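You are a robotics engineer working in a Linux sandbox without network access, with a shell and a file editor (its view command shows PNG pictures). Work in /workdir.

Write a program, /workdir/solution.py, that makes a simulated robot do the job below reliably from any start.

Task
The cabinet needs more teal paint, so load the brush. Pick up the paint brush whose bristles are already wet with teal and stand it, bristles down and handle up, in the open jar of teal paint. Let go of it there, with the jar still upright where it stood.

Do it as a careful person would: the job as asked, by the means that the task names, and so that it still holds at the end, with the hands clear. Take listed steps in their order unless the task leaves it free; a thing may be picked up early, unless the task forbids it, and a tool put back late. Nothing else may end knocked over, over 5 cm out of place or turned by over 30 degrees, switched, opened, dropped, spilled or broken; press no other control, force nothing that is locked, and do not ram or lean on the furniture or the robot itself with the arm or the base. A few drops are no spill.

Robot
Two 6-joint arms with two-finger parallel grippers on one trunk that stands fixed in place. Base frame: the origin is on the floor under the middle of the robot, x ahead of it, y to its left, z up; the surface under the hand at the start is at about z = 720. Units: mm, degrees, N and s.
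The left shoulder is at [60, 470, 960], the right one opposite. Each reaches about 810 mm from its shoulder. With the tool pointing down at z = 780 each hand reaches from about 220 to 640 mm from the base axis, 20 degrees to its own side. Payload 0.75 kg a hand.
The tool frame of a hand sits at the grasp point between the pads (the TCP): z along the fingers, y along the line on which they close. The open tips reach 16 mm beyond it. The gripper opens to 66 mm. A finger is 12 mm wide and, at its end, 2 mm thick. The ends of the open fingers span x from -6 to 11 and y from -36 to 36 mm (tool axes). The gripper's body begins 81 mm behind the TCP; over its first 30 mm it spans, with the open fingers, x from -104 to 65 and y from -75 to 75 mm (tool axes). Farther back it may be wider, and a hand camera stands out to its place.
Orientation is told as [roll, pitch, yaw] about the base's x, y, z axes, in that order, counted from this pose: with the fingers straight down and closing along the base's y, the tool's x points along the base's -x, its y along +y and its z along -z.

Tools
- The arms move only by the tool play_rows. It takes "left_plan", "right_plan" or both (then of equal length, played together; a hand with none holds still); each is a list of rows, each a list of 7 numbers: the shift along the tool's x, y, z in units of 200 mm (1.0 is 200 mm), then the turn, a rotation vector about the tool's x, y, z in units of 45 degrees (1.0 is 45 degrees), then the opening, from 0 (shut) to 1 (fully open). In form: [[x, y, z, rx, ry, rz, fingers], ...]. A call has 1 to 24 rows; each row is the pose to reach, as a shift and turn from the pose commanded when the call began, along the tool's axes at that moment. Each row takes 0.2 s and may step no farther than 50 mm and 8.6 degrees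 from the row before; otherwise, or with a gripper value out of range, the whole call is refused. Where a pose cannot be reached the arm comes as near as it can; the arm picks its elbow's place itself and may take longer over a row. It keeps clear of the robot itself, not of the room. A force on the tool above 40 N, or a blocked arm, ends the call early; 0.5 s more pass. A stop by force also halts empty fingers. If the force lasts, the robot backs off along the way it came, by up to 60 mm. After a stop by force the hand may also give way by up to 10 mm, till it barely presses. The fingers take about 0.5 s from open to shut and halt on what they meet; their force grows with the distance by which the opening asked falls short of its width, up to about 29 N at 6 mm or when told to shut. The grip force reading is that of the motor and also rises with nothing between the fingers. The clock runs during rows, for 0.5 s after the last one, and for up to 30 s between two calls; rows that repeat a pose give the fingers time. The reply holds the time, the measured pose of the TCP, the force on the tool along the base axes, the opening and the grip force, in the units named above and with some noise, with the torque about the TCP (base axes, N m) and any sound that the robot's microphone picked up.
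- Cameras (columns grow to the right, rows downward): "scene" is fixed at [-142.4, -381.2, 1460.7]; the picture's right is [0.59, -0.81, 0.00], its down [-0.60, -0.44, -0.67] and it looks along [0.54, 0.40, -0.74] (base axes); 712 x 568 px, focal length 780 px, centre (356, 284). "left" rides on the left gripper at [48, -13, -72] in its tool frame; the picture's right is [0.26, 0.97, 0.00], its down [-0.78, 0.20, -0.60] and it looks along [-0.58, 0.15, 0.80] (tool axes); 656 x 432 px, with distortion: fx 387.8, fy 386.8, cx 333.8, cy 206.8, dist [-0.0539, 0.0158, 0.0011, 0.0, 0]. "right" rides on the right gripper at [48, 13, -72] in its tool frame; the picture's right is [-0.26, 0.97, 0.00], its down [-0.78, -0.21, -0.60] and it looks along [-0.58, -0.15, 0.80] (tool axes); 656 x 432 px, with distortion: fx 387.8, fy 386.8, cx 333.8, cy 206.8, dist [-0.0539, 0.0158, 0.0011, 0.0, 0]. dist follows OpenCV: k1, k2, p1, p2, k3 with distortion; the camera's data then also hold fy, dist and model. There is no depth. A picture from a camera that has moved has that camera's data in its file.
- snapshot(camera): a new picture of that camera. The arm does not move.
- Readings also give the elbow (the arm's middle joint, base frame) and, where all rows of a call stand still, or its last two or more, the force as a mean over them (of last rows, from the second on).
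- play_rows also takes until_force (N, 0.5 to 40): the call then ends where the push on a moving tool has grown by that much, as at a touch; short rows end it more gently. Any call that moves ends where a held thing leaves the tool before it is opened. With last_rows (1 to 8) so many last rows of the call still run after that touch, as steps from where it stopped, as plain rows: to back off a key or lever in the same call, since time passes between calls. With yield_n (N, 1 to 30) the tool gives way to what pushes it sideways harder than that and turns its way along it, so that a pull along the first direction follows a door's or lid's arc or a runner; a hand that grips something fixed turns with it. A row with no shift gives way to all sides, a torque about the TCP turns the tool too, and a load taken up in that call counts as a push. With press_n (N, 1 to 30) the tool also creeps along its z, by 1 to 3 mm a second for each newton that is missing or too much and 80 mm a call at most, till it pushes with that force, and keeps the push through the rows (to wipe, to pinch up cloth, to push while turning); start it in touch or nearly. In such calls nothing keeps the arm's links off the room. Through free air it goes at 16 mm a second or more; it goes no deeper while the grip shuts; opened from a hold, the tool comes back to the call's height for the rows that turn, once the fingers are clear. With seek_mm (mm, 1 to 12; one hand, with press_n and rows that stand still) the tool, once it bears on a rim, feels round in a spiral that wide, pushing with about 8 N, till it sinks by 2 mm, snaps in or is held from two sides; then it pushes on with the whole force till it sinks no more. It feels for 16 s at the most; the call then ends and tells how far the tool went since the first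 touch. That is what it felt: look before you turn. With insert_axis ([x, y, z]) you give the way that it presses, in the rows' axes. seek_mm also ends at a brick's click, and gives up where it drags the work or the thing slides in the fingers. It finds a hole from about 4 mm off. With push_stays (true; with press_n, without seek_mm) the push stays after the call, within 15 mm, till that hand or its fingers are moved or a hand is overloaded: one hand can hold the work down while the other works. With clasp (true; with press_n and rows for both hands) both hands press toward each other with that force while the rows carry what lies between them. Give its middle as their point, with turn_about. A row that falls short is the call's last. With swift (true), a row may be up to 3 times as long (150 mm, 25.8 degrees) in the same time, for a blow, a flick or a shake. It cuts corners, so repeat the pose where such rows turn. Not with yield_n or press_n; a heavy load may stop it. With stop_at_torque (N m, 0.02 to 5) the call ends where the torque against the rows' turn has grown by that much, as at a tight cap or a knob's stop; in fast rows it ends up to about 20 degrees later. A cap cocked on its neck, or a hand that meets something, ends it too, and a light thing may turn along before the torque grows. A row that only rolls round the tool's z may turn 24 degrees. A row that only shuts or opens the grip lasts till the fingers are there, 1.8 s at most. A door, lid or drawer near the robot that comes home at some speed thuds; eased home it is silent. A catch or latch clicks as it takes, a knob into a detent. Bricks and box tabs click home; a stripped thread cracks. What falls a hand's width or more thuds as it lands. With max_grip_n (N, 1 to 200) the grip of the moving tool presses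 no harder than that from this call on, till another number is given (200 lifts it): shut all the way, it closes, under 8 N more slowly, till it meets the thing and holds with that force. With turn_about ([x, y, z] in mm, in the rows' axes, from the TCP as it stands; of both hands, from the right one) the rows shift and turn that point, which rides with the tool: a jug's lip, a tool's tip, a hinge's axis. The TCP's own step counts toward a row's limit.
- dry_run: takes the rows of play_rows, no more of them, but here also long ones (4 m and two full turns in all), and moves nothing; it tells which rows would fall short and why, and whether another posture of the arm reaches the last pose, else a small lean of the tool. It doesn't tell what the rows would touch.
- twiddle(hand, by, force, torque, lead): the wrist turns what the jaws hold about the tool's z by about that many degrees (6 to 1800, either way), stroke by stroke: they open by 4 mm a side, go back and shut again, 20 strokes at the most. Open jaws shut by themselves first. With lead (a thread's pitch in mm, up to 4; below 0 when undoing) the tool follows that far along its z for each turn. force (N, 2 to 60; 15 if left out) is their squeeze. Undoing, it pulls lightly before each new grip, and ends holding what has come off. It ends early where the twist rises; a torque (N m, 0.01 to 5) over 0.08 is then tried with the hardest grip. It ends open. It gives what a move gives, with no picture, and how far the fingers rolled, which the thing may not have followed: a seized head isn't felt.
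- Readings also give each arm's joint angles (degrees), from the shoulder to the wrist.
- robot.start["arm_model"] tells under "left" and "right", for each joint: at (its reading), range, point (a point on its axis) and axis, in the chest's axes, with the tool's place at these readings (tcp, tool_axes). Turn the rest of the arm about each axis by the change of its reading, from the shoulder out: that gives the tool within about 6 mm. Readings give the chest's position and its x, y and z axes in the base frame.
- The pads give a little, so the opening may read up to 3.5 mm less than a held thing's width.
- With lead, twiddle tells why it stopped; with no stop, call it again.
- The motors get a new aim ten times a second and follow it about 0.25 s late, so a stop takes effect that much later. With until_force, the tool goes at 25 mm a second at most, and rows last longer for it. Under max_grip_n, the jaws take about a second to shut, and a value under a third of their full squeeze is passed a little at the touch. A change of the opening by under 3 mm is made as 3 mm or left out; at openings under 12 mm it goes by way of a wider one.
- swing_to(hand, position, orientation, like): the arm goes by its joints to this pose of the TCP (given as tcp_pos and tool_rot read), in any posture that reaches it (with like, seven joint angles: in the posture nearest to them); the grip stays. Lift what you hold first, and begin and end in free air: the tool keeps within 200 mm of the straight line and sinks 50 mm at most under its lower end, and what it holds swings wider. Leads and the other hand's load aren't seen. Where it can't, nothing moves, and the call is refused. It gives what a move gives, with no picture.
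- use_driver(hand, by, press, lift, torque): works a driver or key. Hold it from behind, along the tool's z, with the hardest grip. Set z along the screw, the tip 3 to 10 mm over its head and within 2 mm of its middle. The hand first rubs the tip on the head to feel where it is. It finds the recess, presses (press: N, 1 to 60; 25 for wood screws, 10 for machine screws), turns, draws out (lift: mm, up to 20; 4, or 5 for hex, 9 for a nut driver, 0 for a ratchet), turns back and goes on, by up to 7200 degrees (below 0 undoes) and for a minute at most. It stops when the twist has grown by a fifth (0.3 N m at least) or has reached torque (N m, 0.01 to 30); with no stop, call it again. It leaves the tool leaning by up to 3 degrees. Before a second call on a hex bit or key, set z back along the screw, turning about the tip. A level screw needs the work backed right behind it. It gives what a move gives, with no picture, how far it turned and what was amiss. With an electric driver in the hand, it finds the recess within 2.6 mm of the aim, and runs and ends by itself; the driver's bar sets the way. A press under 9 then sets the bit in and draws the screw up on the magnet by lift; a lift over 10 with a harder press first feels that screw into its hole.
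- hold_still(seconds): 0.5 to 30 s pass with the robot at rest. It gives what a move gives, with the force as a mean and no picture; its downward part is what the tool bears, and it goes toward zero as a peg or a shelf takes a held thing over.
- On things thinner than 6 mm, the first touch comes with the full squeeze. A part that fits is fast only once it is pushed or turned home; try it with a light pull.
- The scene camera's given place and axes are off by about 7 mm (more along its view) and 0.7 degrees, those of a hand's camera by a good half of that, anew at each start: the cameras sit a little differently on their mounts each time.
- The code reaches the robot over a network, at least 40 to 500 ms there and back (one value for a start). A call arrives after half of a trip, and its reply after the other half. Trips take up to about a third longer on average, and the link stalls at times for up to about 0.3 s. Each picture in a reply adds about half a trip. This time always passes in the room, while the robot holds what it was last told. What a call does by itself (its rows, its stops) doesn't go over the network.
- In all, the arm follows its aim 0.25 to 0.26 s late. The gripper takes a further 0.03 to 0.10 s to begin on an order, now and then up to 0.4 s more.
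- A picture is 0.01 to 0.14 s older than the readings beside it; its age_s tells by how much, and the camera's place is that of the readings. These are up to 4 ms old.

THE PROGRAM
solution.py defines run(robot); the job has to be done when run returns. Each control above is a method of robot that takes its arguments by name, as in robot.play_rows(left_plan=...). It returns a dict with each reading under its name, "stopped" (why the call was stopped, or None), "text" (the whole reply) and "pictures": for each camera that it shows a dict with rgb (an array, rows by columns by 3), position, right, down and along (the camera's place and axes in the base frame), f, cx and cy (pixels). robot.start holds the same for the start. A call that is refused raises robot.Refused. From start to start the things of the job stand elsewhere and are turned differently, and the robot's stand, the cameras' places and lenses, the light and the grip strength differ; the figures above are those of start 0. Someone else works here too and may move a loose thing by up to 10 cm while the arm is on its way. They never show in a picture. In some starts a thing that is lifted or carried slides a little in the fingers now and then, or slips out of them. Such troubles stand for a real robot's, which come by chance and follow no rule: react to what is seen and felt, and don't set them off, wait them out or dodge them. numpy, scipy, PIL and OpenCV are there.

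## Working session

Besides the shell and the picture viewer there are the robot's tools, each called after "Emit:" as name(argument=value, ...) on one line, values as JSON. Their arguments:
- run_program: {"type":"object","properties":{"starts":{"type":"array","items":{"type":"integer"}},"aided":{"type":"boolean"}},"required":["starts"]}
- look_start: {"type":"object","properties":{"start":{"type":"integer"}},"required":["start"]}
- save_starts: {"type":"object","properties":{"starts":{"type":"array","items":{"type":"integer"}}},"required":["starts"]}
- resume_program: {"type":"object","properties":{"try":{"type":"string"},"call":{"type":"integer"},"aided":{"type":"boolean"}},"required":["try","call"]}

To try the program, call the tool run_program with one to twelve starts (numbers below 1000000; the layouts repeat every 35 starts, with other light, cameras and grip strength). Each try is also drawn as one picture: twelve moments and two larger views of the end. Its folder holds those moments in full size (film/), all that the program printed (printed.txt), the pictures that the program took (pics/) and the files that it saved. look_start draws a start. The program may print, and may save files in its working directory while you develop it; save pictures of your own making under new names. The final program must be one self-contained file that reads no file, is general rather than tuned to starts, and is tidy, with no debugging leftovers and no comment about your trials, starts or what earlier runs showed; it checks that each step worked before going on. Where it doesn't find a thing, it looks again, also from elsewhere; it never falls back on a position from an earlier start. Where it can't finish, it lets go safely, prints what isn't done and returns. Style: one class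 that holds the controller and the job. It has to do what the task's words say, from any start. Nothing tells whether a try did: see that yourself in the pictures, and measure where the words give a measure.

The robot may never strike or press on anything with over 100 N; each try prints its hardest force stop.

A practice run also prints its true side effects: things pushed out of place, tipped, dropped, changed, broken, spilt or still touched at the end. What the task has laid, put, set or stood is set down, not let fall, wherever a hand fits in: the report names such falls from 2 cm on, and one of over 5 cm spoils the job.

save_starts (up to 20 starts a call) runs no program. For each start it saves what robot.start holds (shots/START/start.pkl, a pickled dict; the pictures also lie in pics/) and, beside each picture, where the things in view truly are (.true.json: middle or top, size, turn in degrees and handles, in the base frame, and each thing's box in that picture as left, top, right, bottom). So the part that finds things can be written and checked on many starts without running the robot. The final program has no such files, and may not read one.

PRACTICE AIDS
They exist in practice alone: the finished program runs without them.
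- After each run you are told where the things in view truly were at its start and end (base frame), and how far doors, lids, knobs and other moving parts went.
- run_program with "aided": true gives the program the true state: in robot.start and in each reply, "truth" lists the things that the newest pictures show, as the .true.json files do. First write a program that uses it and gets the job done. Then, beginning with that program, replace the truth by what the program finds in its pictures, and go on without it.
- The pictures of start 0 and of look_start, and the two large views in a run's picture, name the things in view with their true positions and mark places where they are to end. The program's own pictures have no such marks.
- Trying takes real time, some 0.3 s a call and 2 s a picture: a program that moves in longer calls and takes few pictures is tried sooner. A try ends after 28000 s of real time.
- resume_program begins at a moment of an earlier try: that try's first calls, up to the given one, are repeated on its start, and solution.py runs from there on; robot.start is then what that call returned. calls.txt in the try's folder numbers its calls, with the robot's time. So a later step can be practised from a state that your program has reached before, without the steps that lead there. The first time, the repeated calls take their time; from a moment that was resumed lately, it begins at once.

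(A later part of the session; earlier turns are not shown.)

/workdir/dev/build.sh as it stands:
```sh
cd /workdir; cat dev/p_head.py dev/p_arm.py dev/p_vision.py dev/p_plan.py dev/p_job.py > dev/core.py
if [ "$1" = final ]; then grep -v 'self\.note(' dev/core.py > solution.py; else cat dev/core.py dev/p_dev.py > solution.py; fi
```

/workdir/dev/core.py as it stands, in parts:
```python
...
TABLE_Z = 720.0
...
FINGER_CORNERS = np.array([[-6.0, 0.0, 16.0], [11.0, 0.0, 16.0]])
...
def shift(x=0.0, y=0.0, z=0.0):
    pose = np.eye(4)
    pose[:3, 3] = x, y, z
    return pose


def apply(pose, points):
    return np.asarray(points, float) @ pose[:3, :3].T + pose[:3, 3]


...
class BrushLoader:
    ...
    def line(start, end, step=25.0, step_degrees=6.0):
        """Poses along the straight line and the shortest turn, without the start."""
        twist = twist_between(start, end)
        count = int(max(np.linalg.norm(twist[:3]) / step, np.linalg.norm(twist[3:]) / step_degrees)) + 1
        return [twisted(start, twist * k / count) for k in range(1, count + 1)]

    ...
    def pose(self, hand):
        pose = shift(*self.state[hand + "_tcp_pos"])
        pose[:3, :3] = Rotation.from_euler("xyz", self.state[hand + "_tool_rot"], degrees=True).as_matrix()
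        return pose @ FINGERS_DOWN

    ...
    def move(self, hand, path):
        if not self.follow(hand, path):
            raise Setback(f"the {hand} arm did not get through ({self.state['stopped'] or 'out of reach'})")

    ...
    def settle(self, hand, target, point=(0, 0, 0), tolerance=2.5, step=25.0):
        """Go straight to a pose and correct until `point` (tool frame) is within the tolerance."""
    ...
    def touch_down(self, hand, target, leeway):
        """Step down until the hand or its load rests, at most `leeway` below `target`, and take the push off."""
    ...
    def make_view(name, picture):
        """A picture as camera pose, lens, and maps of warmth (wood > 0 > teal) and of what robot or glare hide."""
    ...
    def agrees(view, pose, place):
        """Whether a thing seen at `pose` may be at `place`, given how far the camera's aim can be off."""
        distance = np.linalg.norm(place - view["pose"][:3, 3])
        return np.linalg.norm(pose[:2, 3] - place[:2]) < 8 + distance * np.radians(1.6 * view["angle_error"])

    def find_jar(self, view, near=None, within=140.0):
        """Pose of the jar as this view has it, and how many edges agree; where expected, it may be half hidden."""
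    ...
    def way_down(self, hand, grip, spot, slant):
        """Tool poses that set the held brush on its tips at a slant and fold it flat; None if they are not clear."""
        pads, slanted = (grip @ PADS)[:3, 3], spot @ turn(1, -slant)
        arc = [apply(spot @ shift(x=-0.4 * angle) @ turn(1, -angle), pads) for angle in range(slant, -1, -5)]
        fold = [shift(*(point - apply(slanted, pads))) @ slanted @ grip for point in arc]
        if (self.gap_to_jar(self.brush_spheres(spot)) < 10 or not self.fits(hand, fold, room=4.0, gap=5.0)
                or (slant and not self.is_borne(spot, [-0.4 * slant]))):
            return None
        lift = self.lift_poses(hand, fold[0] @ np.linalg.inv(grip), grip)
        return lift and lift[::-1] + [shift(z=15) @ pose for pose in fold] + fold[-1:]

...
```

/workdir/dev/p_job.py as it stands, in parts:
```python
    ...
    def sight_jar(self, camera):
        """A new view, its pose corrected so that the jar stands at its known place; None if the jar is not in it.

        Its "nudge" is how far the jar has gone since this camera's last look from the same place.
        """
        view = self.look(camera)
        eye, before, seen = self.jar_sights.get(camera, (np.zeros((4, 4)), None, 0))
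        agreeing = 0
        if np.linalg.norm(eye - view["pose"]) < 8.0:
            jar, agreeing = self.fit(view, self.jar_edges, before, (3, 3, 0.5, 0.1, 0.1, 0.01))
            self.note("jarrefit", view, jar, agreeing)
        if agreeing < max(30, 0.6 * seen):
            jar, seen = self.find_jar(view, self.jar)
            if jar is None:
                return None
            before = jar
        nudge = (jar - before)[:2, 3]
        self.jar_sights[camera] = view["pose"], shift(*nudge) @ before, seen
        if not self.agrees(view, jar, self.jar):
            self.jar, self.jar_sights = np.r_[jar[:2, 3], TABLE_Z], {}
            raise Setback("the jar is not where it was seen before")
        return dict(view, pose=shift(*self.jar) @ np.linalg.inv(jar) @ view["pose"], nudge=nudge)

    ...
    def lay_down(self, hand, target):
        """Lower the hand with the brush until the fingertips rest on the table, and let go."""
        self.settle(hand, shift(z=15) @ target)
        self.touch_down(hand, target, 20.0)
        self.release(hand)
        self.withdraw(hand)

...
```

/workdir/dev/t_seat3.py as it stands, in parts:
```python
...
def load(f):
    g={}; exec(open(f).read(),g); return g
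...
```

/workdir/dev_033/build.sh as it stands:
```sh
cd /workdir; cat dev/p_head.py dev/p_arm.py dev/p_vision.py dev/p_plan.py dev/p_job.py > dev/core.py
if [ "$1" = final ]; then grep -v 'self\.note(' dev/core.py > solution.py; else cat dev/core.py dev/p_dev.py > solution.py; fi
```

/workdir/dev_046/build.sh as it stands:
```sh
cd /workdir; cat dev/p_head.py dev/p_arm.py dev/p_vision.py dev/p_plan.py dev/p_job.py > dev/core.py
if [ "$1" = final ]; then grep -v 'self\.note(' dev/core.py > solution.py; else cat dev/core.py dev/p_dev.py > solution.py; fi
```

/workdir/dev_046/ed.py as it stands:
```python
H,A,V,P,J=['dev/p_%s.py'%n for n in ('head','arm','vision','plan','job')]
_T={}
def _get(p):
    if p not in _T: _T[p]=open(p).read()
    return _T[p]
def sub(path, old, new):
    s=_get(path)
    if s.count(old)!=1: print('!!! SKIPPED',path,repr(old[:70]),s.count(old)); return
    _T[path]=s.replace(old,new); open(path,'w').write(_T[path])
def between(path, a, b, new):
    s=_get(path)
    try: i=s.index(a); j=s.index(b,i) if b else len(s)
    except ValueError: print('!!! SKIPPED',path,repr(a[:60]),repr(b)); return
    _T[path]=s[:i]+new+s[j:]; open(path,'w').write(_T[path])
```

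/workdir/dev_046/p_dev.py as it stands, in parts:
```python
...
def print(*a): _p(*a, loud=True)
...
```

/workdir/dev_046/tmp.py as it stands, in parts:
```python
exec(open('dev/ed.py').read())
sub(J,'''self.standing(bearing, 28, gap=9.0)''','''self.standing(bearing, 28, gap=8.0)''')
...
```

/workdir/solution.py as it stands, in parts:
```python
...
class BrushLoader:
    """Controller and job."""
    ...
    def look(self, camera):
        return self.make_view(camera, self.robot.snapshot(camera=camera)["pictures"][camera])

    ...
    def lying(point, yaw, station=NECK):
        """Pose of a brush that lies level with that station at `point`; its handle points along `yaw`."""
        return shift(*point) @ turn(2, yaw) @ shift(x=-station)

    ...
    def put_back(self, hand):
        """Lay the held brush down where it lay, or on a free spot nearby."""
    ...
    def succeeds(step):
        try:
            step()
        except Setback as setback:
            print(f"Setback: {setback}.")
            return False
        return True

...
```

```bash
cd /workdir && python3 - <<'EOF'
exec(open('dev/ed.py').read())
sub(J,'''        self.settle(hand, shift(z=15) @ target)
        self.touch_down(hand, target, 20.0)''','''        self.move(hand, self.line(self.pose(hand), shift(z=15) @ target))
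        self.touch_down(hand, target, 20.0)''')
sub(P,'''        fold = [shift(*(point - apply(slanted, pads))) @ slanted @ grip for point in arc]
''','''        fold = [shift(*(point - apply(slanted, pads))) @ slanted @ grip for point in arc]
        fold = [shift(z=max(0.0, TABLE_Z - apply(pose, FINGER_CORNERS)[:, 2].min())) @ pose for pose in fold]
''')
EOF
cat dev/p_head.py dev/p_arm.py dev/p_vision.py dev/p_plan.py dev/p_job.py > dev/core.py
cat > dev/t_jars.py <<'EOF'
import json,glob,sys,numpy as np,os
from PIL import Image
np.set_printoptions(precision=1,suppress=True,linewidth=200)
g={}; exec(open('dev/core.py').read(),g); B=g['BrushLoader']
d=sys.argv[1]; true=np.array([float(sys.argv[2]),float(sys.argv[3]),720])
for f in sorted(glob.glob(d+'/pics/*.json')):
    p=json.load(open(f)); p['rgb']=np.array(Image.open(f[:-4]+'png').convert('RGB')); name=f.split('_')[-1][:-5]
    L=B.__new__(B); res=[]; L.note=lambda k,v,b,c: res.append(round(c,2)); v=B.make_view(name,p)
    j,n=L.find_jar(v,true); dist=np.linalg.norm(true-v['pose'][:3,3])
    print(os.path.basename(f),res,None if j is None else j[:3,3]-true,'dist',round(dist),'allowed',round(8+dist*np.radians(1.6*v['angle_error'])))
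EOF
python3 dev/t_jars.py runs/049_start7864 265 -43
```

```text
000_left.json [0.0] None dist 555 allowed 70
000_right.json [0.0] None dist 382 allowed 51
000_scene.json [0.74, 72] [ 4.4 -7.1 -9.4] dist 819 allowed 24
001_scene.json [0.73, 71] [ 4.5 -7.1 -9.5] dist 819 allowed 24
005_left.json [0.0] None dist 343 allowed 46
006_scene.json [0.73, 73] [ 4.8 -7.2 -9.1] dist 819 allowed 24
008_left.json [0.0] None dist 277 allowed 39
013_left.json [0.0] None dist 248 allowed 36
027_scene.json [0.73, 71] [  4.   -6.7 -10.2] dist 819 allowed 24
028_left.json [0.27, 38] [ 1.2  2.8 -1.6] dist 401 allowed 53
035_right.json [0.58, 45] [-32.4  26.6   2.2] dist 361 allowed 48
042_scene.json [0.68, 75] [ 6.2 -7.8 -7.4] dist 819 allowed 24
044_scene.json [0.67, 73] [ 5.9 -7.8 -7.6] dist 819 allowed 24
045_left.json [0.0] None dist 265 allowed 38
050_right.json [0.76, 74] [11.4 18.6 18. ] dist 427 allowed 56
053_right.json [0.51, 67] [-24.1  22.    7.5] dist 454 allowed 59
054_scene.json [0.63, 74] [ 8.5 -8.9 -4.6] dist 819 allowed 24
056_right.json [0.66, 68] [-24.5  22.    9. ] dist 454 allowed 59
057_scene.json [0.66, 75] [ 8.4 -9.1 -4.6] dist 819 allowed 24
059_right.json [0.41, 66] [-23.9  21.8   8.7] dist 455 allowed 59
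060_scene.json [0.55, 75] [10.  -9.7 -2.6] dist 819 allowed 24
062_right.json [0.4, 68] [-24.3  22.    8.9] dist 455 allowed 59
063_scene.json [0.56, 76] [ 8.  -8.7 -5.1] dist 819 allowed 24
067_right.json [0.5, 68] [-24.6  21.9   9. ] dist 456 allowed 59
068_scene.json [0.52, 74] [ 6.  -7.6 -7.7] dist 819 allowed 24
082_right.json [0.52, 70] [-24.5  22.7   7.4] dist 457 allowed 59
083_scene.json [0.48, 69] [ 4.3 -7.  -9.5] dist 819 allowed 24
087_scene.json [0.48, 70] [ 4.2 -6.8 -9.8] dist 819 allowed 24
```

```bash
cd /workdir && python3 - <<'EOF'
exec(open('dev/ed.py').read())
sub(J,'''        if not self.agrees(view, jar, self.jar):
            self.jar, self.jar_sights''','''        if not (self.agrees(view, jar, self.jar) or (camera != "scene" and self.sight_jar("scene"))):
            self.jar, self.jar_sights''')
sub(J,'''        Its "nudge" is how far the jar has gone since this camera's last look from the same place.
''','''        Its "nudge" is how far the jar has gone since this camera's last look from the same place.
        Where a hand's camera has the jar elsewhere, the steadier scene camera decides whether it has moved.
''')
EOF
sh dev/build.sh && python3 dev/lint.py; cat dev/sum.sh; cat dev/setup50.py | head -60
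```

```text
unused def __init__
undefined {'_pk', '_b'}
undefined self. set()
# summary of runs: sh dev/sum.sh 015
for d in runs/$1_start*; do echo "== $d $(grep -c Setback $d/log.txt) setbacks; $(grep STANDS $d/log.txt | awk '{printf "%s ", $(NF-2)}')"; grep 'TRUE \(at rim\|down\|end\)' $d/log.txt | sed 's/.*TRUE //; s/\[[^]]*\] yaw//; s/\.0//g' | cut -c1-100; done
def SETUP(L):
    r=L.robot
    L.holder='left'; L.fingers['left']=0.0; L.seat=L.in_hand=np.linalg.inv(L.grip(130,20,0,0))
    L.jar=np.array([468.7,-90.9,720]); L.brush=L.lying([425,210,727],39); L.table_views=[L.look("scene")]; L.is_free=lambda b: BrushLoader.is_free(L,b) or (abs(apply(b,[130,0,0])[:2]-[450,180]).max()<40 and 60<heading(b[:3,0])<120)
    for n in (3,2,1.5,1):
        L.state=r.play_rows(left_plan=[[0,0,0,0,0,0,0],[0,0,0.01,0,0,0,0],[0,0,0,0,0,0,0]],max_grip_n=n)
        rep=r.snapshot(camera='left'); _true(rep,str((n,L.state['left_opening'],L.state['left_grasp_force'])),loud=True)
        t=[t for t in rep['truth'] if t['name']=='wet paint brush']
        if not t or t[0]['tilt']>30: break
    L.state=r.play_rows(left_plan=[[0,0,0,0,0,0,0]]*2,max_grip_n=200)
```

Emit:
run_program(starts=[8188,7864])

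```text
start 8188: the program ran to its end; ended at 166 s after 118 calls; force stops 0; side effects: none; picture: runs/051_start8188/film.png
truly, at the start (base frame, mm): wet paint brush middle [250.0, 183.0, 727.0], turned -10.0 degrees; teal paint jar middle [366.0, -79.0, 764.0], turned 91.0 degrees; teal paint jar lid middle [475.0, -38.0, 727.0], turned -90.0 degrees; used stir stick middle [440.0, 467.0, 722.0], turned -85.0 degrees; water mister trigger middle [690.0, 419.0, 900.0], turned to -0.0 degrees (shut 0.0, open 20.0); black rag middle [470.0, -407.0, 734.0], its own corners [[495.0, -401.0, 721.0], [501.0, -346.0, 721.0], [393.0, -374.0, 721.0], [474.0, -505.0, 721.0]], 42% lying open
truly, at the end (base frame, mm): wet paint brush middle [359.0, -107.0, 838.0], turned 76.0 degrees; teal paint jar middle [366.0, -79.0, 764.0], turned 91.0 degrees; used stir stick middle [440.0, 467.0, 722.0], turned -85.0 degrees; black rag middle [470.0, -407.0, 734.0], its own corners [[495.0, -401.0, 721.0], [501.0, -346.0, 721.0], [393.0, -374.0, 721.0], [474.0, -505.0, 721.0]], 42% lying open; coral paint jar middle [459.0, -589.0, 754.0], turned -50.0 degrees; water mister trigger middle [690.0, 419.0, 900.0], turned to -0.0 degrees (shut 0.0, open 20.0); sanding block middle [550.0, 497.0, 735.0], turned -75.0 degrees; pink rag middle [556.0, -448.0, 734.0], its own corners [[552.0, -473.0, 721.0], [498.0, -485.0, 721.0], [516.0, -374.0, 721.0], [654.0, -443.0, 721.0]], 42% lying open
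truly, parts that move: water mister trigger turns from 0 (shut) to 20 (open) degrees: -0 at the start, -0 to -0 on the way, -0 at the end; mirror door turns from 0 (shut) to 120 (open) degrees: 0 at the start, 0 to 0 on the way, 0 at the end
Setback: the brush is not under the hand.
Moving the brush to where it can be taken by its neck.
Setback: the brush slipped out of the fingers.
Done: the brush stands in the jar.

start 7864: the program ran to its end; ended at 114 s after 77 calls; force stops 0; side effects: none; picture: runs/051_start7864/film.png
truly, at the start (base frame, mm): wet paint brush middle [359.0, 158.0, 727.0], turned 144.0 degrees; teal paint jar middle [265.0, -43.0, 764.0], turned 74.0 degrees; teal paint jar lid middle [475.0, -97.0, 727.0], turned -90.0 degrees; used stir stick middle [440.0, 408.0, 722.0], turned -85.0 degrees; water mister trigger middle [690.0, 369.0, 900.0], turned to -0.0 degrees (shut 0.0, open 20.0)
truly, at the end (base frame, mm): wet paint brush middle [236.0, -69.0, 822.0], turned 43.0 degrees; teal paint jar middle [265.0, -43.0, 764.0], turned 74.0 degrees; black rag middle [470.0, -457.0, 734.0], its own corners [[495.0, -451.0, 721.0], [501.0, -396.0, 721.0], [393.0, -424.0, 721.0], [474.0, -555.0, 721.0]], 42% lying open; used stir stick middle [440.0, 408.0, 722.0], turned -85.0 degrees; coral paint jar middle [459.0, -639.0, 754.0], turned -50.0 degrees; sanding block middle [550.0, 438.0, 735.0], turned -75.0 degrees; pink rag middle [555.0, -498.0, 734.0], its own corners [[552.0, -524.0, 721.0], [498.0, -535.0, 721.0], [516.0, -424.0, 721.0], [654.0, -493.0, 721.0]], 42% lying open
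truly, parts that move: water mister trigger turns from 0 (shut) to 20 (open) degrees: -0 at the start, -0 to -0 on the way, -0 at the end; mirror door turns from 0 (shut) to 120 (open) degrees: 0 at the start, 0 to 0 on the way, 0 at the end
Setback: the brush is not under the hand.
Done: the brush stands in the jar.
```

```bash
cd /workdir && grep -v '^    \(jar\|held\|TRUE\)' runs/051_start8188/log.txt | cut -c1-150 | head -120; echo; grep -n 'SEAT\|Setback\|GRASP\|PLAN\|jarfit right\|jarfit left' runs/051_start7864/log.txt | cut -c1-160
```

```text
    brush scene#0 0.98 
    brushfit scene#0 111.00 [238.  200.9 740.3]
0.0 PLAN left station 86 tilt -0 roll 0 side 1 to [381. 193. 736.] jar [375.1 -62.6 720. ] neck [238.  200.9 727. ] yaw 170
  5.6 mv r n14 to [ 310. -423. 1080.] err [-4.7  0.6  3.1] 0.8d F [10.1, 2.5, 5.8] op 65.9  
  8.3 mv l n10 to [219. 204. 907.] err [-2.6 -1.8 -1.8] 0.4d F [2.8, -1.5, 5.1] op 65.9  
    brush left#1 0.33 [223.  185.9 699. ]
    brushfit left#1 18.00 [221.7 187.9 721.3]
    brush left#1 0.97 
    brushfit left#1 72.00 [230.7 185.3 734.8]
  11.6 mv l n5 to [273. 176. 811.] err [1.6 1.4 0.5] 0.2d F [3.2, -1.8, 6.1] op 65.9  
    brush left#3 0.77 
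    brushfit left#3 49.00 [236.3 196.9 728.3]
  13.3 mv l n2 to [279. 187. 767.] err [ 1.5 -0.  -1. ] 0.3d F [2.4, -3.9, 5.3] op 65.9  
    brush left#4 0.06 [248.3 217.9 736.3]
Setback: the brush is not under the hand.
  16.1 mv l n8 to [280. 187. 945.] err [2.  1.2 3.7] 0.4d F [-0.4, 0.5, -7.9] op 65.9  
  21.9 mv l n12 to [ 310.  423. 1080.] err [-5.5 -3.9 -1.5] 1.0d F [-1.0, -0.8, -8.4] op 65.9  
    brush scene#5 0.98 
    brushfit scene#5 111.00 [243.  247.6 729.8]
21.9 PLAN left station 83 tilt -15 roll 0 side 1 to [340. 245. 737.] jar [375.1 -62.7 720. ] neck [243.  247.6 727. ] yaw 176
  27.8 mv l n12 to [224. 249. 907.] err [ 4.8  2.6 -2. ] 0.9d F [2.1, -1.0, 6.0] op 65.9  
    brush left#6 0.34 [218.  232.6 713. ]
    brushfit left#6 23.00 [218.9 233.3 717.4]
    brush left#6 0.97 
    brushfit left#6 74.00 [246.2 230.  735.1]
  30.7 mv l n5 to [293. 225. 812.] err [-1.1  1.7 -1.9] 0.5d F [-8.5, 9.7, 3.9] op 65.9  
    brush left#8 0.85 
    brushfit left#8 54.00 [249.7 234.6 727.9]
  32.4 mv l n2 to [296. 229. 768.] err [ 1.  -2.8  2.8] 0.3d F [2.3, -4.0, 5.5] op 65.9  
  33.5 mv l n1 to [296. 229. 768.] err [ 1.   1.  -0.4] 0.3d F [4.0, -4.0, 5.5] op 65.9  
    brush left#9 0.77 
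    brushfit left#9 45.00 [249.5 235.8 725.9]
33.5 GRASP neck [249.5 235.8 725.9] yaw 173.7
  35.0 mv l n1 to [296. 231. 752.] err [-0.6  1.5  1.2] 0.2d F [4.0, -1.8, 5.6] op 65.9  
  35.9 mv l n1 to [296. 231. 749.] err [-2.   1.9 -1.3] 0.5d F [-8.4, 8.8, 5.8] op 65.9  
  36.9 mv l n1 to [296. 231. 743.] err [ 0.5 -1.4 -1.3] 0.2d F [-7.9, 6.6, 5.9] op 65.9  
  37.8 mv l n1 to [296. 231. 738.] err [-0.2  1.4  0. ] 0.2d F [3.7, -3.0, 4.9] op 65.9  
  38.8 mv l n1 to [296. 231. 736.] err [-0.2  1.3  2.5] 0.1d F [-10.8, 13.2, 13.6] op 65.4  
  39.7 mv l n1 to [296. 231. 735.] err [-0.1  0.9  2.9] 0.3d F [-13.7, 16.9, 21.4] op 64.6  
  40.6 mv l n0 to [296. 231. 736.] err [-0.1  1.3  2. ] 0.3d F [4.8, -2.3, 5.5] op 65.4  
42.4 SHUT opening 35.5 want 36.5 grip 33.1 tcp [295.7 231.5 737.9] F [2.8, -1.6, 2.8]
  44.3 mv l n6 to [340. 245. 767.] err [ 1.6  1.1 -0.1] 0.2d F [10.7, -9.3, -8.0] op 35.5  
Moving the brush to where it can be taken by its neck.
  45.3 mv l n1 to [340. 245. 752.] err [-1.5  2.1  1.3] 0.1d F [3.7, -2.1, 3.7] op 35.5  
  46.2 mv l n1 to [340. 245. 749.] err [-0.4 -0.2 -0.4] 0.2d F [-9.6, 8.4, 4.7] op 35.5  
  47.2 mv l n1 to [340. 245. 744.] err [ 0.6 -1.3  0.1] 0.2d F [-2.8, 2.8, 4.8] op 35.5  
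  48.1 mv l n1 to [340. 245. 741.] err [ 0.2 -0.7  0. ] 0.2d F [-1.3, -1.4, 2.9] op 35.5  
  49.0 mv l n1 to [340. 245. 738.] err [-0.6 -0.  -0.2] 0.3d F [-6.5, 4.1, 6.6] op 35.5  
  50.0 mv l n1 to [340. 245. 735.] err [-0.4 -0.2  2.7] 0.2d F [-13.4, 9.1, 13.9] op 35.5  
  50.9 mv l n1 to [340. 245. 734.] err [ 0.1 -0.7  2.6] 0.2d F [-12.1, 7.9, 22.1] op 35.5  
  51.8 mv l n0 to [340. 245. 737.] err [ 0.5 -1.   0.2] 0.3d F [5.8, -3.1, 8.3] op 35.5  
  57.3 mv l n9 to [341. 247. 945.] err [-2.5 -3.5  3.4] 0.2d F [-1.7, 1.3, -8.0] op 64.4  
58.6 PLAN left station 131 tilt 15 roll -0 side 1 to [292. 248. 985.] jar [375.1 -62.7 720. ] neck [293.  247.6 727. ] yaw 176
  61.5 mv l n8 to [274. 249. 907.] err [-0.9 -0.9 -1.6] 0.1d F [3.6, -1.7, 5.7] op 64.4  
    brush left#10 0.26 [258.  247.6 741. ]
    brush left#10 0.95 
    brushfit left#10 77.00 [293.4 245.  728.5]
  64.8 mv l n7 to [292. 245. 813.] err [-1.1  2.2 -1.9] 0.9d F [2.6, -2.8, 5.9] op 64.4  
    brush left#12 0.88 
    brushfit left#12 55.00 [291.3 250.2 729.6]
  66.4 mv l n2 to [290. 250. 771.] err [-0.8 -1.5  1.2] 0.3d F [3.1, -3.1, 5.9] op 64.4  
    brush left#13 0.93 
    brushfit left#13 61.00 [291.1 249.5 728.3]
66.4 GRASP neck [291.1 249.5 728.3] yaw 176.1
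  68.4 mv l n1 to [290. 250. 756.] err [-1.2 -0.1 -1.3] 0.5d F [1.7, -4.8, 6.4] op 45.4  
  69.4 mv l n1 to [290. 250. 750.] err [-0.4  0.4  1. ] 0.1d F [-7.1, 5.4, 7.5] op 45.4  
  70.3 mv l n1 to [290. 250. 746.] err [ 0.5 -0.1 -0.2] 0.2d F [-6.7, 6.4, 6.9] op 45.4  
  71.2 mv l n1 to [290. 250. 743.] err [ 0.9 -0.7  1.2] 0.4d F [-3.5, 5.7, 7.1] op 45.4  
  72.2 mv l n1 to [290. 250. 741.] err [-0.2  0.5 -0.4] 0.4d F [-5.2, 6.2, 5.2] op 45.4  
  73.2 mv l n1 to [290. 250. 738.] err [ 0.2 -0.2  0.7] 0.1d F [-4.0, 3.8, 11.7] op 44.8  
  74.2 mv l n1 to [290. 250. 736.] err [ 0.5 -0.5  2.9] 0.6d F [-11.1, 8.6, 25.8] op 44.3  
  75.1 mv l n0 to [290. 250. 740.] err [ 0.3  0.  -1. ] 0.3d F [-4.7, 7.4, 5.2] op 45.2  
76.9 SHUT opening 15.8 want 15.3 grip 33.5 tcp [290.6 249.3 738.7] F [-2.4, 2.7, 3.8]
Setback: the brush slipped out of the fingers.
  82.9 mv l n4 to [294. 246. 945.] err [-1.5  0.6  6.6] 0.7d F [-0.2, 1.6, -8.6] op 40.1  
  88.7 mv l n10 to [ 310.  423. 1080.] err [-0.5 -0.5 -3.1] 0.9d F [-9.8, 1.2, -9.2] op 65.9  
    brush scene#14 0.99 
    brushfit scene#14 104.00 [282.1 261.1 746.4]
88.7 PLAN left station 130 tilt 10 roll -0 side 1 to [289. 261. 985.] jar [375.3 -62.7 720. ] neck [282.1 261.1 727. ] yaw 178
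  93.2 mv l n11 to [263. 262. 907.] err [ 2.  -0.8 -1.3] 0.4d F [2.2, -1.3, 5.2] op 65.9  
    brush left#15 0.30 [222.1 251.1 741. ]
    brushfit left#15 15.00 [224.6 248.5 734.2]
    brush left#15 0.99 
    brushfit left#15 78.00 [271.7 248.  727.1]
  96.4 mv l n6 to [272. 248. 813.] err [1.1 1.6 0.2] 0.7d F [3.3, -0.9, 6.2] op 65.9  
    brush left#17 0.90 
    brushfit left#17 55.00 [269.9 252.5 729.3]
  98.0 mv l n2 to [270. 252. 770.] err [ 0.1 -1.9  0. ] 0.4d F [3.1, -2.6, 5.6] op 65.9  
    brush left#18 0.93 
    brushfit left#18 61.00 [269.5 251.8 728.3]
98.0 GRASP neck [269.5 251.8 728.3] yaw 175.5
  100.0 mv l n1 to [270. 252. 755.] err [ 1.   0.2 -0.7] 0.5d F [1.2, -4.0, 6.0] op 45.0  
  101.0 mv l n1 to [270. 252. 750.] err [ 0.2 -0.3  0.4] 0.3d F [1.4, -1.0, 5.8] op 45.0  
  102.0 mv l n1 to [270. 252. 746.] err [-0.7  0.7 -0.6] 0.4d F [-4.9, 6.9, 6.4] op 45.0  
  103.2 mv l n1 to [270. 252. 742.] err [ 2.2 -2.2 -0.4] 0.3d F [-2.5, 1.1, 5.8] op 45.0  
  104.2 mv l n1 to [270. 252. 739.] err [-2.   1.8 -0.5] 0.3d F [3.0, -5.4, 8.3] op 44.8  
  105.3 mv l n1 to [270. 252. 735.] err [-1.5  1.3  3.1] 1.0d F [-16.0, 12.0, 23.6] op 44.3  
  106.3 mv l n0 to [270. 252. 739.] err [-1.5  1.4 -0.6] 1.3d F [0.5, -1.9, 6.3] op 44.5  
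108.0 SHUT opening 16.1 want 15.3 grip 32.3 tcp [268.3 252.9 738.3] F [-3.1, 2.0, 2.9]
  112.0 mv l n16 to [289. 261. 985.] err [-5.3  3.6  5.8] 0.6d F [-1.9, 0.3, -9.5] op 15.6  
112.0 SEAT slight 0.32 best 0.22 change 15.6 centre [347.2 262.1 921.4] axis [-72.   3.  69.]
  117.8 mv l n19 to [377. -58. 975.] err [  2.   -0.7 -16.8] 1.5d F [-13.7, 13.9, 2.5] op 15.4  
  121.4 mv r n14 to [ 291. -293.  955.] err [ 3.  -0.8 -5.2] 0.9d F [1.3, -1.8, 6.5] op 65.9  
  127.0 mv r n21 to [ 533. -251.  955.] err [ 1.  -1.2 -5.5] 0.9d F [-25.9, -5.9, -4.6] op 65.9  
127.0 JOINT ['right', 'right', 'scene'] agree 127 change [-2.1  2.7  9.1  2.4 -1.1  2.1]
127.0 JOINT ['right', 'right', 'scene'] agree 187 change [-5.   4.1 21.8  6.1 -7.5  3.2]
127.0 JOINT ['right', 'right', 'scene'] agree 187 change [-5.1  4.1 21.8  6.2 -7.5  3.2]
  129.8 mv l n2 to [366. -78. 964.] err [-0.6  1.9  1.3] 0.2d F [-15.4, 15.2, -0.1] op 15.4  
129.8 JOINT ['right', 'scene'] agree 122 change [-2.1 -2.8 -0.8 -0.9 -0.7 -2.5]
129.8 JOINT ['right', 'scene'] agree 156 change [-1.2  6.2 -5.9 -1.5  2.1  2. ]
129.8 JOINT ['right', 'scene'] agree 158 change [-1.2  6.2 -5.9 -1.5  2.1  2. ]
129.8 STAGE 0.0 miss 4.1 tip-jar [  0.7   0.4 111.1] axis [  1.  -9. 100.] nudge [-0.1  0.1]
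  132.6 mv l n4 to [361. -70. 929.] err [-0.  -1.   0.2] 0.2d F [4.2, -2.5, 3.7] op 15.4  
132.6 JOINT ['right', 'scene'] agree 154 change [-0.4 -0.8 -0.3 -0.3 -0.   0.2]
132.6 JOINT ['right', 'scene'] agree 152 change [-0.4 -0.8 -0.3 -0.3 -0.   0.2]
132.6 JOINT ['right', 'scene'] agree 152 change [-0.5 -0.8 -0.3 -0.3 -0.   0.2]
132.6 STAGE 29.0 miss 1.4 tip-jar [-0.9 -1.  74.9] axis [ -1.  -4. 100.] nudge [-0.  0.]
  135.7 mv l n4 to [358. -85. 885.] err [-1.1  1.3  1. ] 0.2d F [-12.7, 14.5, 4.3] op 15.4  
135.7 JOINT ['right', 'scene'] agree 120 change [ 1.1 -1.7  0.  -0.4 -0.  -0. ]
135.7 JOINT ['right', 'scene'] agree 122 change [ 1.1 -1.7  0.  -0.4 -0.  -0.1]

5:0.0 PLAN left station 137 tilt 20 roll 0 side 0 to [382. 134. 985.] jar [269.  -49.8 720. ] neck [376.6 137.9 727. ] yaw -36
21:Setback: the brush is not under the hand.
28:25.2 PLAN left station 137 tilt 20 roll 0 side 0 to [325. 126. 985.] jar [268.5 -49.4 720. ] neck [319.7 129.2 727. ] yaw -32
39:35.5 GRASP neck [313.7 144.4 724.5] yaw -30.0
51:49.9 SEAT slight 0.38 best 0.38 change 15.5 centre [311.4 134.6 967.1] axis [ 85. -53.   6.]
55:    jarfit right#12 46.00 [233.1 -16.7 721.6]
58:    jarfit right#13 76.00 [280.7 -28.8 740.8]
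```

```bash
cd /workdir && sh dev/build.sh && cat >> solution.py <<'EOF'


def run(robot):
    st = robot.play_rows(left_plan=[[0,0,0,0,0,0,0]])
    if 'arm_model' not in robot.start: print('no arm model')
    L = BrushLoader(robot); L.state = st
    L.robot.start.setdefault('pictures', {})
    L.holder = 'left'; L.fingers['left'] = 0.0
    L.seat = L.in_hand = np.array([[-0.809,0,0.588,119.28],[0,1,0,0],[-0.588,0,-0.809,67.],[0,0,0,1]])
    L.jar = np.array([375.1,-62.6,720]); L.brush = L.lying([300,185,727],160); L.table_views = [L.look('scene')]
    L.succeeds(lambda: L.put_back('left'))
    L.succeeds(L.recover)
    L.run()
EOF
```

```text
(no output)
```

Emit:
resume_program(try="049_start8188", call=89)

```text
start 8188: the program ran to its end; ended at 245 s after 75 calls; force stops 0; side effects: none; picture: runs/052_start8188/film.png
truly, at the start (base frame, mm): wet paint brush middle [250.0, 183.0, 727.0], turned -10.0 degrees; teal paint jar middle [366.0, -79.0, 764.0], turned 91.0 degrees; teal paint jar lid middle [475.0, -38.0, 727.0], turned -90.0 degrees; used stir stick middle [440.0, 467.0, 722.0], turned -85.0 degrees; water mister trigger middle [690.0, 419.0, 900.0], turned to -0.0 degrees (shut 0.0, open 20.0); black rag middle [470.0, -407.0, 734.0], its own corners [[495.0, -401.0, 721.0], [501.0, -346.0, 721.0], [393.0, -374.0, 721.0], [474.0, -505.0, 721.0]], 42% lying open
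truly, at the end (base frame, mm): wet paint brush middle [393.0, -87.0, 838.0], turned 163.0 degrees; teal paint jar middle [366.0, -79.0, 764.0], turned 91.0 degrees; used stir stick middle [440.0, 467.0, 722.0], turned -85.0 degrees; black rag middle [470.0, -407.0, 734.0], its own corners [[495.0, -401.0, 721.0], [501.0, -346.0, 721.0], [393.0, -374.0, 721.0], [474.0, -505.0, 721.0]], 42% lying open; coral paint jar middle [459.0, -589.0, 754.0], turned -50.0 degrees; sanding block middle [550.0, 497.0, 735.0], turned -75.0 degrees; pink rag middle [556.0, -448.0, 734.0], its own corners [[552.0, -473.0, 721.0], [498.0, -485.0, 721.0], [516.0, -374.0, 721.0], [654.0, -443.0, 721.0]], 42% lying open
truly, parts that move: water mister trigger turns from 0 (shut) to 20 (open) degrees: -0 at the start, -0 to -0 on the way, -0 at the end; mirror door turns from 0 (shut) to 120 (open) degrees: 0 at the start, 0 to 0 on the way, 0 at the end
Done: the brush stands in the jar.
```

```bash
cd /workdir && sh dev/build.sh && mkdir -p dev_053 && cp dev/p_*.py dev_053/
```

```text
(no output)
```

Emit:
run_program(starts=[9133,9168,9126,9161,9112,9119,9122,9105,9143,9181,9219,9257])

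```text
start 9133: the program ran to its end; ended at 109 s after 99 calls; force stops 0; side effects: none; picture: runs/053_start9133/film.png
truly, at the start (base frame, mm): wet paint brush middle [250.0, 183.0, 727.0], turned -10.0 degrees; teal paint jar middle [366.0, -79.0, 764.0], turned 91.0 degrees; teal paint jar lid middle [475.0, -38.0, 727.0], turned -90.0 degrees; water mister trigger middle [690.0, 419.0, 900.0], turned to -0.0 degrees (shut 0.0, open 20.0); used stir stick middle [440.0, 467.0, 722.0], turned -85.0 degrees; black rag middle [470.0, -407.0, 734.0], its own corners [[495.0, -401.0, 721.0], [501.0, -346.0, 721.0], [393.0, -374.0, 721.0], [474.0, -505.0, 721.0]], 42% lying open
truly, at the end (base frame, mm): wet paint brush middle [352.0, -116.0, 823.0], turned 69.0 degrees; teal paint jar middle [366.0, -79.0, 764.0], turned 91.0 degrees; used stir stick middle [440.0, 467.0, 722.0], turned -85.0 degrees; black rag middle [470.0, -407.0, 734.0], its own corners [[495.0, -401.0, 721.0], [501.0, -346.0, 721.0], [393.0, -374.0, 721.0], [474.0, -505.0, 721.0]], 42% lying open; coral paint jar middle [459.0, -589.0, 754.0], turned -50.0 degrees; sanding block middle [550.0, 497.0, 735.0], turned -75.0 degrees; pink rag middle [555.0, -448.0, 734.0], its own corners [[552.0, -474.0, 721.0], [498.0, -485.0, 721.0], [516.0, -374.0, 721.0], [654.0, -443.0, 721.0]], 42% lying open
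truly, parts that move: water mister trigger turns from 0 (shut) to 20 (open) degrees: -0 at the start, -0 to -0 on the way, -0 at the end; mirror door turns from 0 (shut) to 120 (open) degrees: 0 at the start, 0 to 0 on the way, 0 at the end
Moving the brush to where it can be taken by its neck.
Done: the brush stands in the jar.

start 9168: the program ran to its end; ended at 116 s after 91 calls; force stops 0; side effects: none; picture: runs/053_start9168/film.png
truly, at the start (base frame, mm): wet paint brush middle [250.0, 183.0, 727.0], turned -10.0 degrees; teal paint jar middle [366.0, -79.0, 764.0], turned 91.0 degrees; teal paint jar lid middle [475.0, -38.0, 727.0], turned -90.0 degrees; used stir stick middle [440.0, 467.0, 722.0], turned -85.0 degrees; water mister trigger middle [690.0, 419.0, 900.0], turned to -0.0 degrees (shut 0.0, open 20.0); narrow paint brush middle [642.0, 269.0, 725.0], turned -94.0 degrees
truly, at the end (base frame, mm): wet paint brush middle [361.0, -118.0, 823.0], turned 83.0 degrees; teal paint jar middle [366.0, -79.0, 764.0], turned 91.0 degrees; black rag middle [470.0, -407.0, 734.0], its own corners [[495.0, -401.0, 721.0], [501.0, -346.0, 721.0], [393.0, -374.0, 721.0], [474.0, -505.0, 721.0]], 42% lying open; used stir stick middle [440.0, 467.0, 722.0], turned -85.0 degrees; coral paint jar middle [459.0, -589.0, 754.0], turned -50.0 degrees; pink rag middle [555.0, -448.0, 734.0], its own corners [[552.0, -474.0, 721.0], [498.0, -485.0, 721.0], [516.0, -374.0, 721.0], [654.0, -443.0, 721.0]], 42% lying open; sanding block middle [550.0, 497.0, 735.0], turned -75.0 degrees
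truly, parts that move: water mister trigger turns from 0 (shut) to 20 (open) degrees: -0 at the start, -0 to -0 on the way, -0 at the end
Moving the brush to where it can be taken by its neck.
Done: the brush stands in the jar.

start 9126: the program ran to its end; ended at 96 s after 58 calls; force stops 0; side effects: none; picture: runs/053_start9126/film.png
truly, at the start (base frame, mm): wet paint brush middle [248.0, 177.0, 727.0], turned -65.0 degrees; teal paint jar middle [307.0, -43.0, 764.0], turned -135.0 degrees; teal paint jar lid middle [475.0, -70.0, 727.0], turned -90.0 degrees; black rag middle [470.0, -407.0, 734.0], its own corners [[495.0, -401.0, 721.0], [501.0, -346.0, 721.0], [393.0, -374.0, 721.0], [474.0, -505.0, 721.0]], 42% lying open
truly, at the end (base frame, mm): wet paint brush middle [248.0, 177.0, 727.0], turned -65.0 degrees; teal paint jar middle [307.0, -43.0, 764.0], turned -135.0 degrees; used stir stick middle [440.0, 435.0, 722.0], turned -85.0 degrees; black rag middle [470.0, -407.0, 734.0], its own corners [[495.0, -401.0, 721.0], [501.0, -346.0, 721.0], [393.0, -374.0, 721.0], [474.0, -505.0, 721.0]], 42% lying open; coral paint jar middle [459.0, -589.0, 754.0], turned -50.0 degrees; water mister trigger middle [690.0, 419.0, 900.0], turned to -0.0 degrees (shut 0.0, open 20.0); sanding block middle [550.0, 465.0, 735.0], turned -75.0 degrees; pink rag middle [556.0, -448.0, 734.0], its own corners [[552.0, -473.0, 721.0], [498.0, -485.0, 721.0], [516.0, -374.0, 721.0], [654.0, -443.0, 721.0]], 42% lying open
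truly, parts that move: water mister trigger turns from 0 (shut) to 20 (open) degrees: -0 at the start, -0 to -0 on the way, -0 at the end
Setback: neither hand can take the brush where it lies.
Setback: neither hand can take the brush where it lies.
Setback: neither hand can take the brush where it lies.
Setback: neither hand can take the brush where it lies.
Setback: neither hand can take the brush where it lies.
Setback: neither hand can take the brush where it lies.
Setback: neither hand can take the brush where it lies.
Setback: neither hand can take the brush where it lies.
Setback: neither hand can take the brush where it lies.
Setback: neither hand can take the brush where it lies.
Setback: neither hand can take the brush where it lies.
Setback: neither hand can take the brush where it lies.
Setback: neither hand can take the brush where it lies.
Setback: neither hand can take the brush where it lies.
Not done: the brush is not seen standing in the jar.

start 9161: the program ran to its end; ended at 156 s after 116 calls; force stops 0; side effects: none; picture: runs/053_start9161/film.png
truly, at the start (base frame, mm): wet paint brush middle [248.0, 177.0, 727.0], turned -65.0 degrees; teal paint jar middle [307.0, -43.0, 764.0], turned -135.0 degrees; teal paint jar lid middle [475.0, -70.0, 727.0], turned -90.0 degrees; black rag middle [470.0, -407.0, 734.0], its own corners [[495.0, -401.0, 721.0], [501.0, -346.0, 721.0], [393.0, -374.0, 721.0], [474.0, -505.0, 721.0]], 42% lying open
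truly, at the end (base frame, mm): wet paint brush middle [296.0, -87.0, 824.0], turned 70.0 degrees; teal paint jar middle [309.0, -50.0, 764.0], turned -131.0 degrees; used stir stick middle [440.0, 435.0, 722.0], turned -85.0 degrees; black rag middle [470.0, -407.0, 734.0], its own corners [[495.0, -401.0, 721.0], [501.0, -346.0, 721.0], [393.0, -374.0, 721.0], [474.0, -505.0, 721.0]], 42% lying open; coral paint jar middle [459.0, -589.0, 754.0], turned -50.0 degrees; sanding block middle [550.0, 465.0, 735.0], turned -75.0 degrees; pink rag middle [556.0, -448.0, 734.0], its own corners [[552.0, -473.0, 721.0], [498.0, -485.0, 721.0], [516.0, -374.0, 721.0], [654.0, -443.0, 721.0]], 42% lying open
Setback: the left arm did not get through (out of reach).
Setback: the left arm did not get through (out of reach).
Moving the brush to where it can be taken by its neck.
Done: the brush stands in the jar.

start 9112: the program ran to its end; ended at 101 s after 72 calls; force stops 0; side effects: none; picture: runs/053_start9112/film.png
truly, at the start (base frame, mm): wet paint brush middle [288.0, 182.0, 727.0], turned 89.0 degrees; teal paint jar middle [258.0, -71.0, 764.0], turned 125.0 degrees; teal paint jar lid middle [383.0, -125.0, 727.0], turned -90.0 degrees; narrow paint brush middle [550.0, 182.0, 725.0], turned -94.0 degrees; wide paint brush middle [619.0, 182.0, 728.0], turned -82.0 degrees; used stir stick middle [348.0, 380.0, 722.0], turned -85.0 degrees
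truly, at the end (base frame, mm): wet paint brush middle [232.0, -99.0, 820.0], turned 45.0 degrees; teal paint jar middle [258.0, -72.0, 764.0], turned 127.0 degrees; used stir stick middle [348.0, 380.0, 722.0], turned -85.0 degrees; sanding block middle [458.0, 410.0, 735.0], turned -75.0 degrees; black rag middle [520.0, -407.0, 734.0], its own corners [[545.0, -401.0, 721.0], [551.0, -346.0, 721.0], [443.0, -374.0, 721.0], [524.0, -505.0, 721.0]], 42% lying open; coral paint jar middle [509.0, -589.0, 754.0], turned -50.0 degrees
Setback: the brush is not under the hand.
Done: the brush stands in the jar.

start 9119: the program ran to its end; ended at 88 s after 71 calls; force stops 0; side effects: none; picture: runs/053_start9119/film.png
truly, at the start (base frame, mm): wet paint brush middle [278.0, -16.0, 727.0], turned -136.0 degrees; teal paint jar middle [296.0, -251.0, 764.0], turned -140.0 degrees; water mister trigger middle [690.0, 369.0, 900.0], turned to -0.0 degrees (shut 0.0, open 20.0); black rag middle [470.0, -457.0, 734.0], its own corners [[495.0, -451.0, 721.0], [501.0, -396.0, 721.0], [393.0, -424.0, 721.0], [474.0, -555.0, 721.0]], 42% lying open; used stir stick middle [440.0, 270.0, 722.0], turned -85.0 degrees; sanding block middle [550.0, 300.0, 735.0], turned -75.0 degrees; water mister middle [690.0, 400.0, 832.0], turned 90.0 degrees; teal paint jar lid middle [475.0, -235.0, 727.0], turned -90.0 degrees; pink rag middle [556.0, -498.0, 734.0], its own corners [[552.0, -523.0, 721.0], [498.0, -535.0, 721.0], [516.0, -424.0, 721.0], [654.0, -493.0, 721.0]], 42% lying open; mirror door middle [779.0, -398.0, 971.0], turned to 0.0 degrees (shut 0.0, open 120.0); coral paint jar middle [459.0, -639.0, 754.0], turned -50.0 degrees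; white paint tray middle [581.0, -607.0, 730.0], turned -81.0 degrees
truly, at the end (base frame, mm): wet paint brush middle [300.0, -213.0, 823.0], turned -96.0 degrees; teal paint jar middle [296.0, -251.0, 764.0], turned -140.0 degrees; black rag middle [470.0, -457.0, 734.0], its own corners [[495.0, -451.0, 721.0], [501.0, -396.0, 721.0], [393.0, -424.0, 721.0], [474.0, -555.0, 721.0]], 42% lying open; used stir stick middle [440.0, 270.0, 722.0], turned -85.0 degrees; coral paint jar middle [459.0, -639.0, 754.0], turned -50.0 degrees; teal paint jar lid middle [475.0, -235.0, 727.0], turned -90.0 degrees; pink rag middle [556.0, -498.0, 734.0], its own corners [[552.0, -523.0, 721.0], [498.0, -535.0, 721.0], [516.0, -424.0, 721.0], [654.0, -493.0, 721.0]], 42% lying open
truly, parts that move: water mister trigger turns from 0 (shut) to 20 (open) degrees: -0 at the start, -0 to -0 on the way, -0 at the end; mirror door turns from 0 (shut) to 120 (open) degrees: 0 at the start, 0 to 0 on the way, 0 at the end
Done: the brush stands in the jar.

start 9122: the program ran to its end; ended at 104 s after 76 calls; force stops 0; side effects: none; picture: runs/053_start9122/film.png
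truly, at the start (base frame, mm): wet paint brush middle [286.0, -13.0, 727.0], turned 67.0 degrees; teal paint jar middle [554.0, -42.0, 764.0], turned 107.0 degrees; teal paint jar lid middle [575.0, -169.0, 727.0], turned -90.0 degrees
truly, at the end (base frame, mm): wet paint brush middle [561.0, -11.0, 839.0], turned -125.0 degrees; teal paint jar middle [554.0, -42.0, 764.0], turned 107.0 degrees; black rag middle [570.0, -407.0, 734.0], its own corners [[595.0, -401.0, 721.0], [601.0, -346.0, 721.0], [493.0, -374.0, 721.0], [574.0, -505.0, 721.0]], 42% lying open; used stir stick middle [540.0, 336.0, 722.0], turned -85.0 degrees
truly, parts that move: water mister trigger turns from 0 (shut) to 20 (open) degrees: -0 at the start, -0 to -0 on the way, -0 at the end; mirror door turns from 0 (shut) to 120 (open) degrees: 0 at the start, 0 to 0 on the way, 0 at the end
Setback: the brush is not under the hand.
Done: the brush stands in the jar.

start 9105: the program ran to its end; ended at 119 s after 91 calls; force stops 0; side effects: none; picture: runs/053_start9105/film.png
truly, at the start (base frame, mm): wet paint brush middle [322.0, 49.0, 727.0], turned 91.0 degrees; teal paint jar middle [440.0, -98.0, 764.0], turned -86.0 degrees; teal paint jar lid middle [564.0, -75.0, 727.0], turned -90.0 degrees; black rag middle [620.0, -357.0, 734.0], its own corners [[645.0, -351.0, 721.0], [651.0, -296.0, 721.0], [543.0, -324.0, 721.0], [624.0, -455.0, 721.0]], 42% lying open
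truly, at the end (base frame, mm): wet paint brush middle [478.0, -111.0, 821.0], turned 159.0 degrees; teal paint jar middle [441.0, -98.0, 764.0], turned -85.0 degrees
Setback: the brush is not under the hand.
Setback: the brush slipped out of the fingers.
Done: the brush stands in the jar.

start 9143: the program ran to its end; ended at 73 s after 57 calls; force stops 0; side effects: none; picture: runs/053_start9143/film.png
truly, at the start (base frame, mm): wet paint brush middle [396.0, 117.0, 727.0], turned 50.0 degrees; teal paint jar middle [345.0, -63.0, 764.0], turned 66.0 degrees; teal paint jar lid middle [475.0, -66.0, 727.0], turned -90.0 degrees
truly, at the end (base frame, mm): wet paint brush middle [311.0, -82.0, 822.0], turned 29.0 degrees; teal paint jar middle [345.0, -63.0, 764.0], turned 66.0 degrees; black rag middle [470.0, -407.0, 734.0], its own corners [[495.0, -401.0, 721.0], [501.0, -346.0, 721.0], [393.0, -374.0, 721.0], [474.0, -505.0, 721.0]], 42% lying open; used stir stick middle [440.0, 439.0, 722.0], turned -85.0 degrees; coral paint jar middle [459.0, -589.0, 754.0], turned -50.0 degrees; water mister trigger middle [690.0, 419.0, 900.0], turned to -0.0 degrees (shut 0.0, open 20.0); sanding block middle [550.0, 469.0, 735.0], turned -75.0 degrees; pink rag middle [555.0, -448.0, 734.0], its own corners [[552.0, -474.0, 721.0], [498.0, -485.0, 721.0], [516.0, -374.0, 721.0], [654.0, -443.0, 721.0]], 42% lying open
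truly, parts that move: water mister trigger turns from 0 (shut) to 20 (open) degrees: -0 at the start, -0 to -0 on the way, -0 at the end
Done: the brush stands in the jar.

start 9181: the program ran to its end; ended at 155 s after 104 calls; force stops 0; side effects: none; picture: runs/053_start9181/film.png
truly, at the start (base frame, mm): wet paint brush middle [426.0, -104.0, 727.0], turned -165.0 degrees; teal paint jar middle [358.0, -286.0, 764.0], turned 23.0 degrees; used stir stick middle [490.0, 221.0, 722.0], turned -85.0 degrees; black rag middle [520.0, -457.0, 734.0], its own corners [[545.0, -451.0, 721.0], [551.0, -396.0, 721.0], [443.0, -424.0, 721.0], [524.0, -555.0, 721.0]], 42% lying open; teal paint jar lid middle [525.0, -284.0, 727.0], turned -90.0 degrees
truly, at the end (base frame, mm): wet paint brush middle [364.0, -255.0, 838.0], turned -101.0 degrees; teal paint jar middle [358.0, -286.0, 764.0], turned 23.0 degrees; black rag middle [520.0, -457.0, 734.0], its own corners [[545.0, -451.0, 721.0], [551.0, -396.0, 721.0], [443.0, -424.0, 721.0], [524.0, -555.0, 721.0]], 42% lying open; teal paint jar lid middle [525.0, -284.0, 727.0], turned -90.0 degrees; coral paint jar middle [509.0, -639.0, 754.0], turned -50.0 degrees
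Setback: the brush is not under the hand.
Setback: the brush slipped out of the fingers.
The brush does not lie where the grasp was planned.
Done: the brush stands in the jar.

start 9219: the program ran to its end; ended at 126 s after 78 calls; force stops 0; side effects: none; picture: runs/053_start9219/film.png
truly, at the start (base frame, mm): wet paint brush middle [445.0, 93.0, 727.0], turned 165.0 degrees; teal paint jar middle [414.0, -48.0, 764.0], turned -93.0 degrees; teal paint jar lid middle [500.0, -175.0, 727.0], turned -90.0 degrees; used stir stick middle [465.0, 330.0, 722.0], turned -85.0 degrees
truly, at the end (base frame, mm): wet paint brush middle [442.0, -67.0, 817.0], turned 147.0 degrees; teal paint jar middle [413.0, -47.0, 764.0], turned -93.0 degrees; used stir stick middle [465.0, 330.0, 722.0], turned -85.0 degrees
truly, parts that move: mirror door turns from 0 (shut) to 120 (open) degrees: 0 at the start, 0 to 0 on the way, 0 at the end; water mister trigger turns from 0 (shut) to 20 (open) degrees: -0 at the start, -0 to -0 on the way, -0 at the end
The brush does not lie where the grasp was planned.
Done: the brush stands in the jar.

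start 9257: the program ran to its end; ended at 87 s after 64 calls; force stops 0; side effects: none; picture: runs/053_start9257/film.png
truly, at the start (base frame, mm): wet paint brush middle [388.0, 84.0, 727.0], turned 49.0 degrees; teal paint jar middle [369.0, -103.0, 764.0], turned 109.0 degrees; teal paint jar lid middle [525.0, -163.0, 727.0], turned -90.0 degrees; used stir stick middle [490.0, 342.0, 722.0], turned -85.0 degrees; black rag middle [520.0, -407.0, 734.0], its own corners [[545.0, -401.0, 721.0], [551.0, -346.0, 721.0], [443.0, -374.0, 721.0], [524.0, -505.0, 721.0]], 42% lying open
truly, at the end (base frame, mm): wet paint brush middle [362.0, -135.0, 838.0], turned 77.0 degrees; teal paint jar middle [369.0, -105.0, 764.0], turned 109.0 degrees; black rag middle [520.0, -407.0, 734.0], its own corners [[545.0, -401.0, 721.0], [551.0, -346.0, 721.0], [443.0, -374.0, 721.0], [524.0, -505.0, 721.0]], 42% lying open; coral paint jar middle [509.0, -589.0, 754.0], turned -50.0 degrees
truly, parts that move: mirror door turns from 0 (shut) to 120 (open) degrees: 0 at the start, 0 to 0 on the way, 0 at the end
Done: the brush stands in the jar.
```

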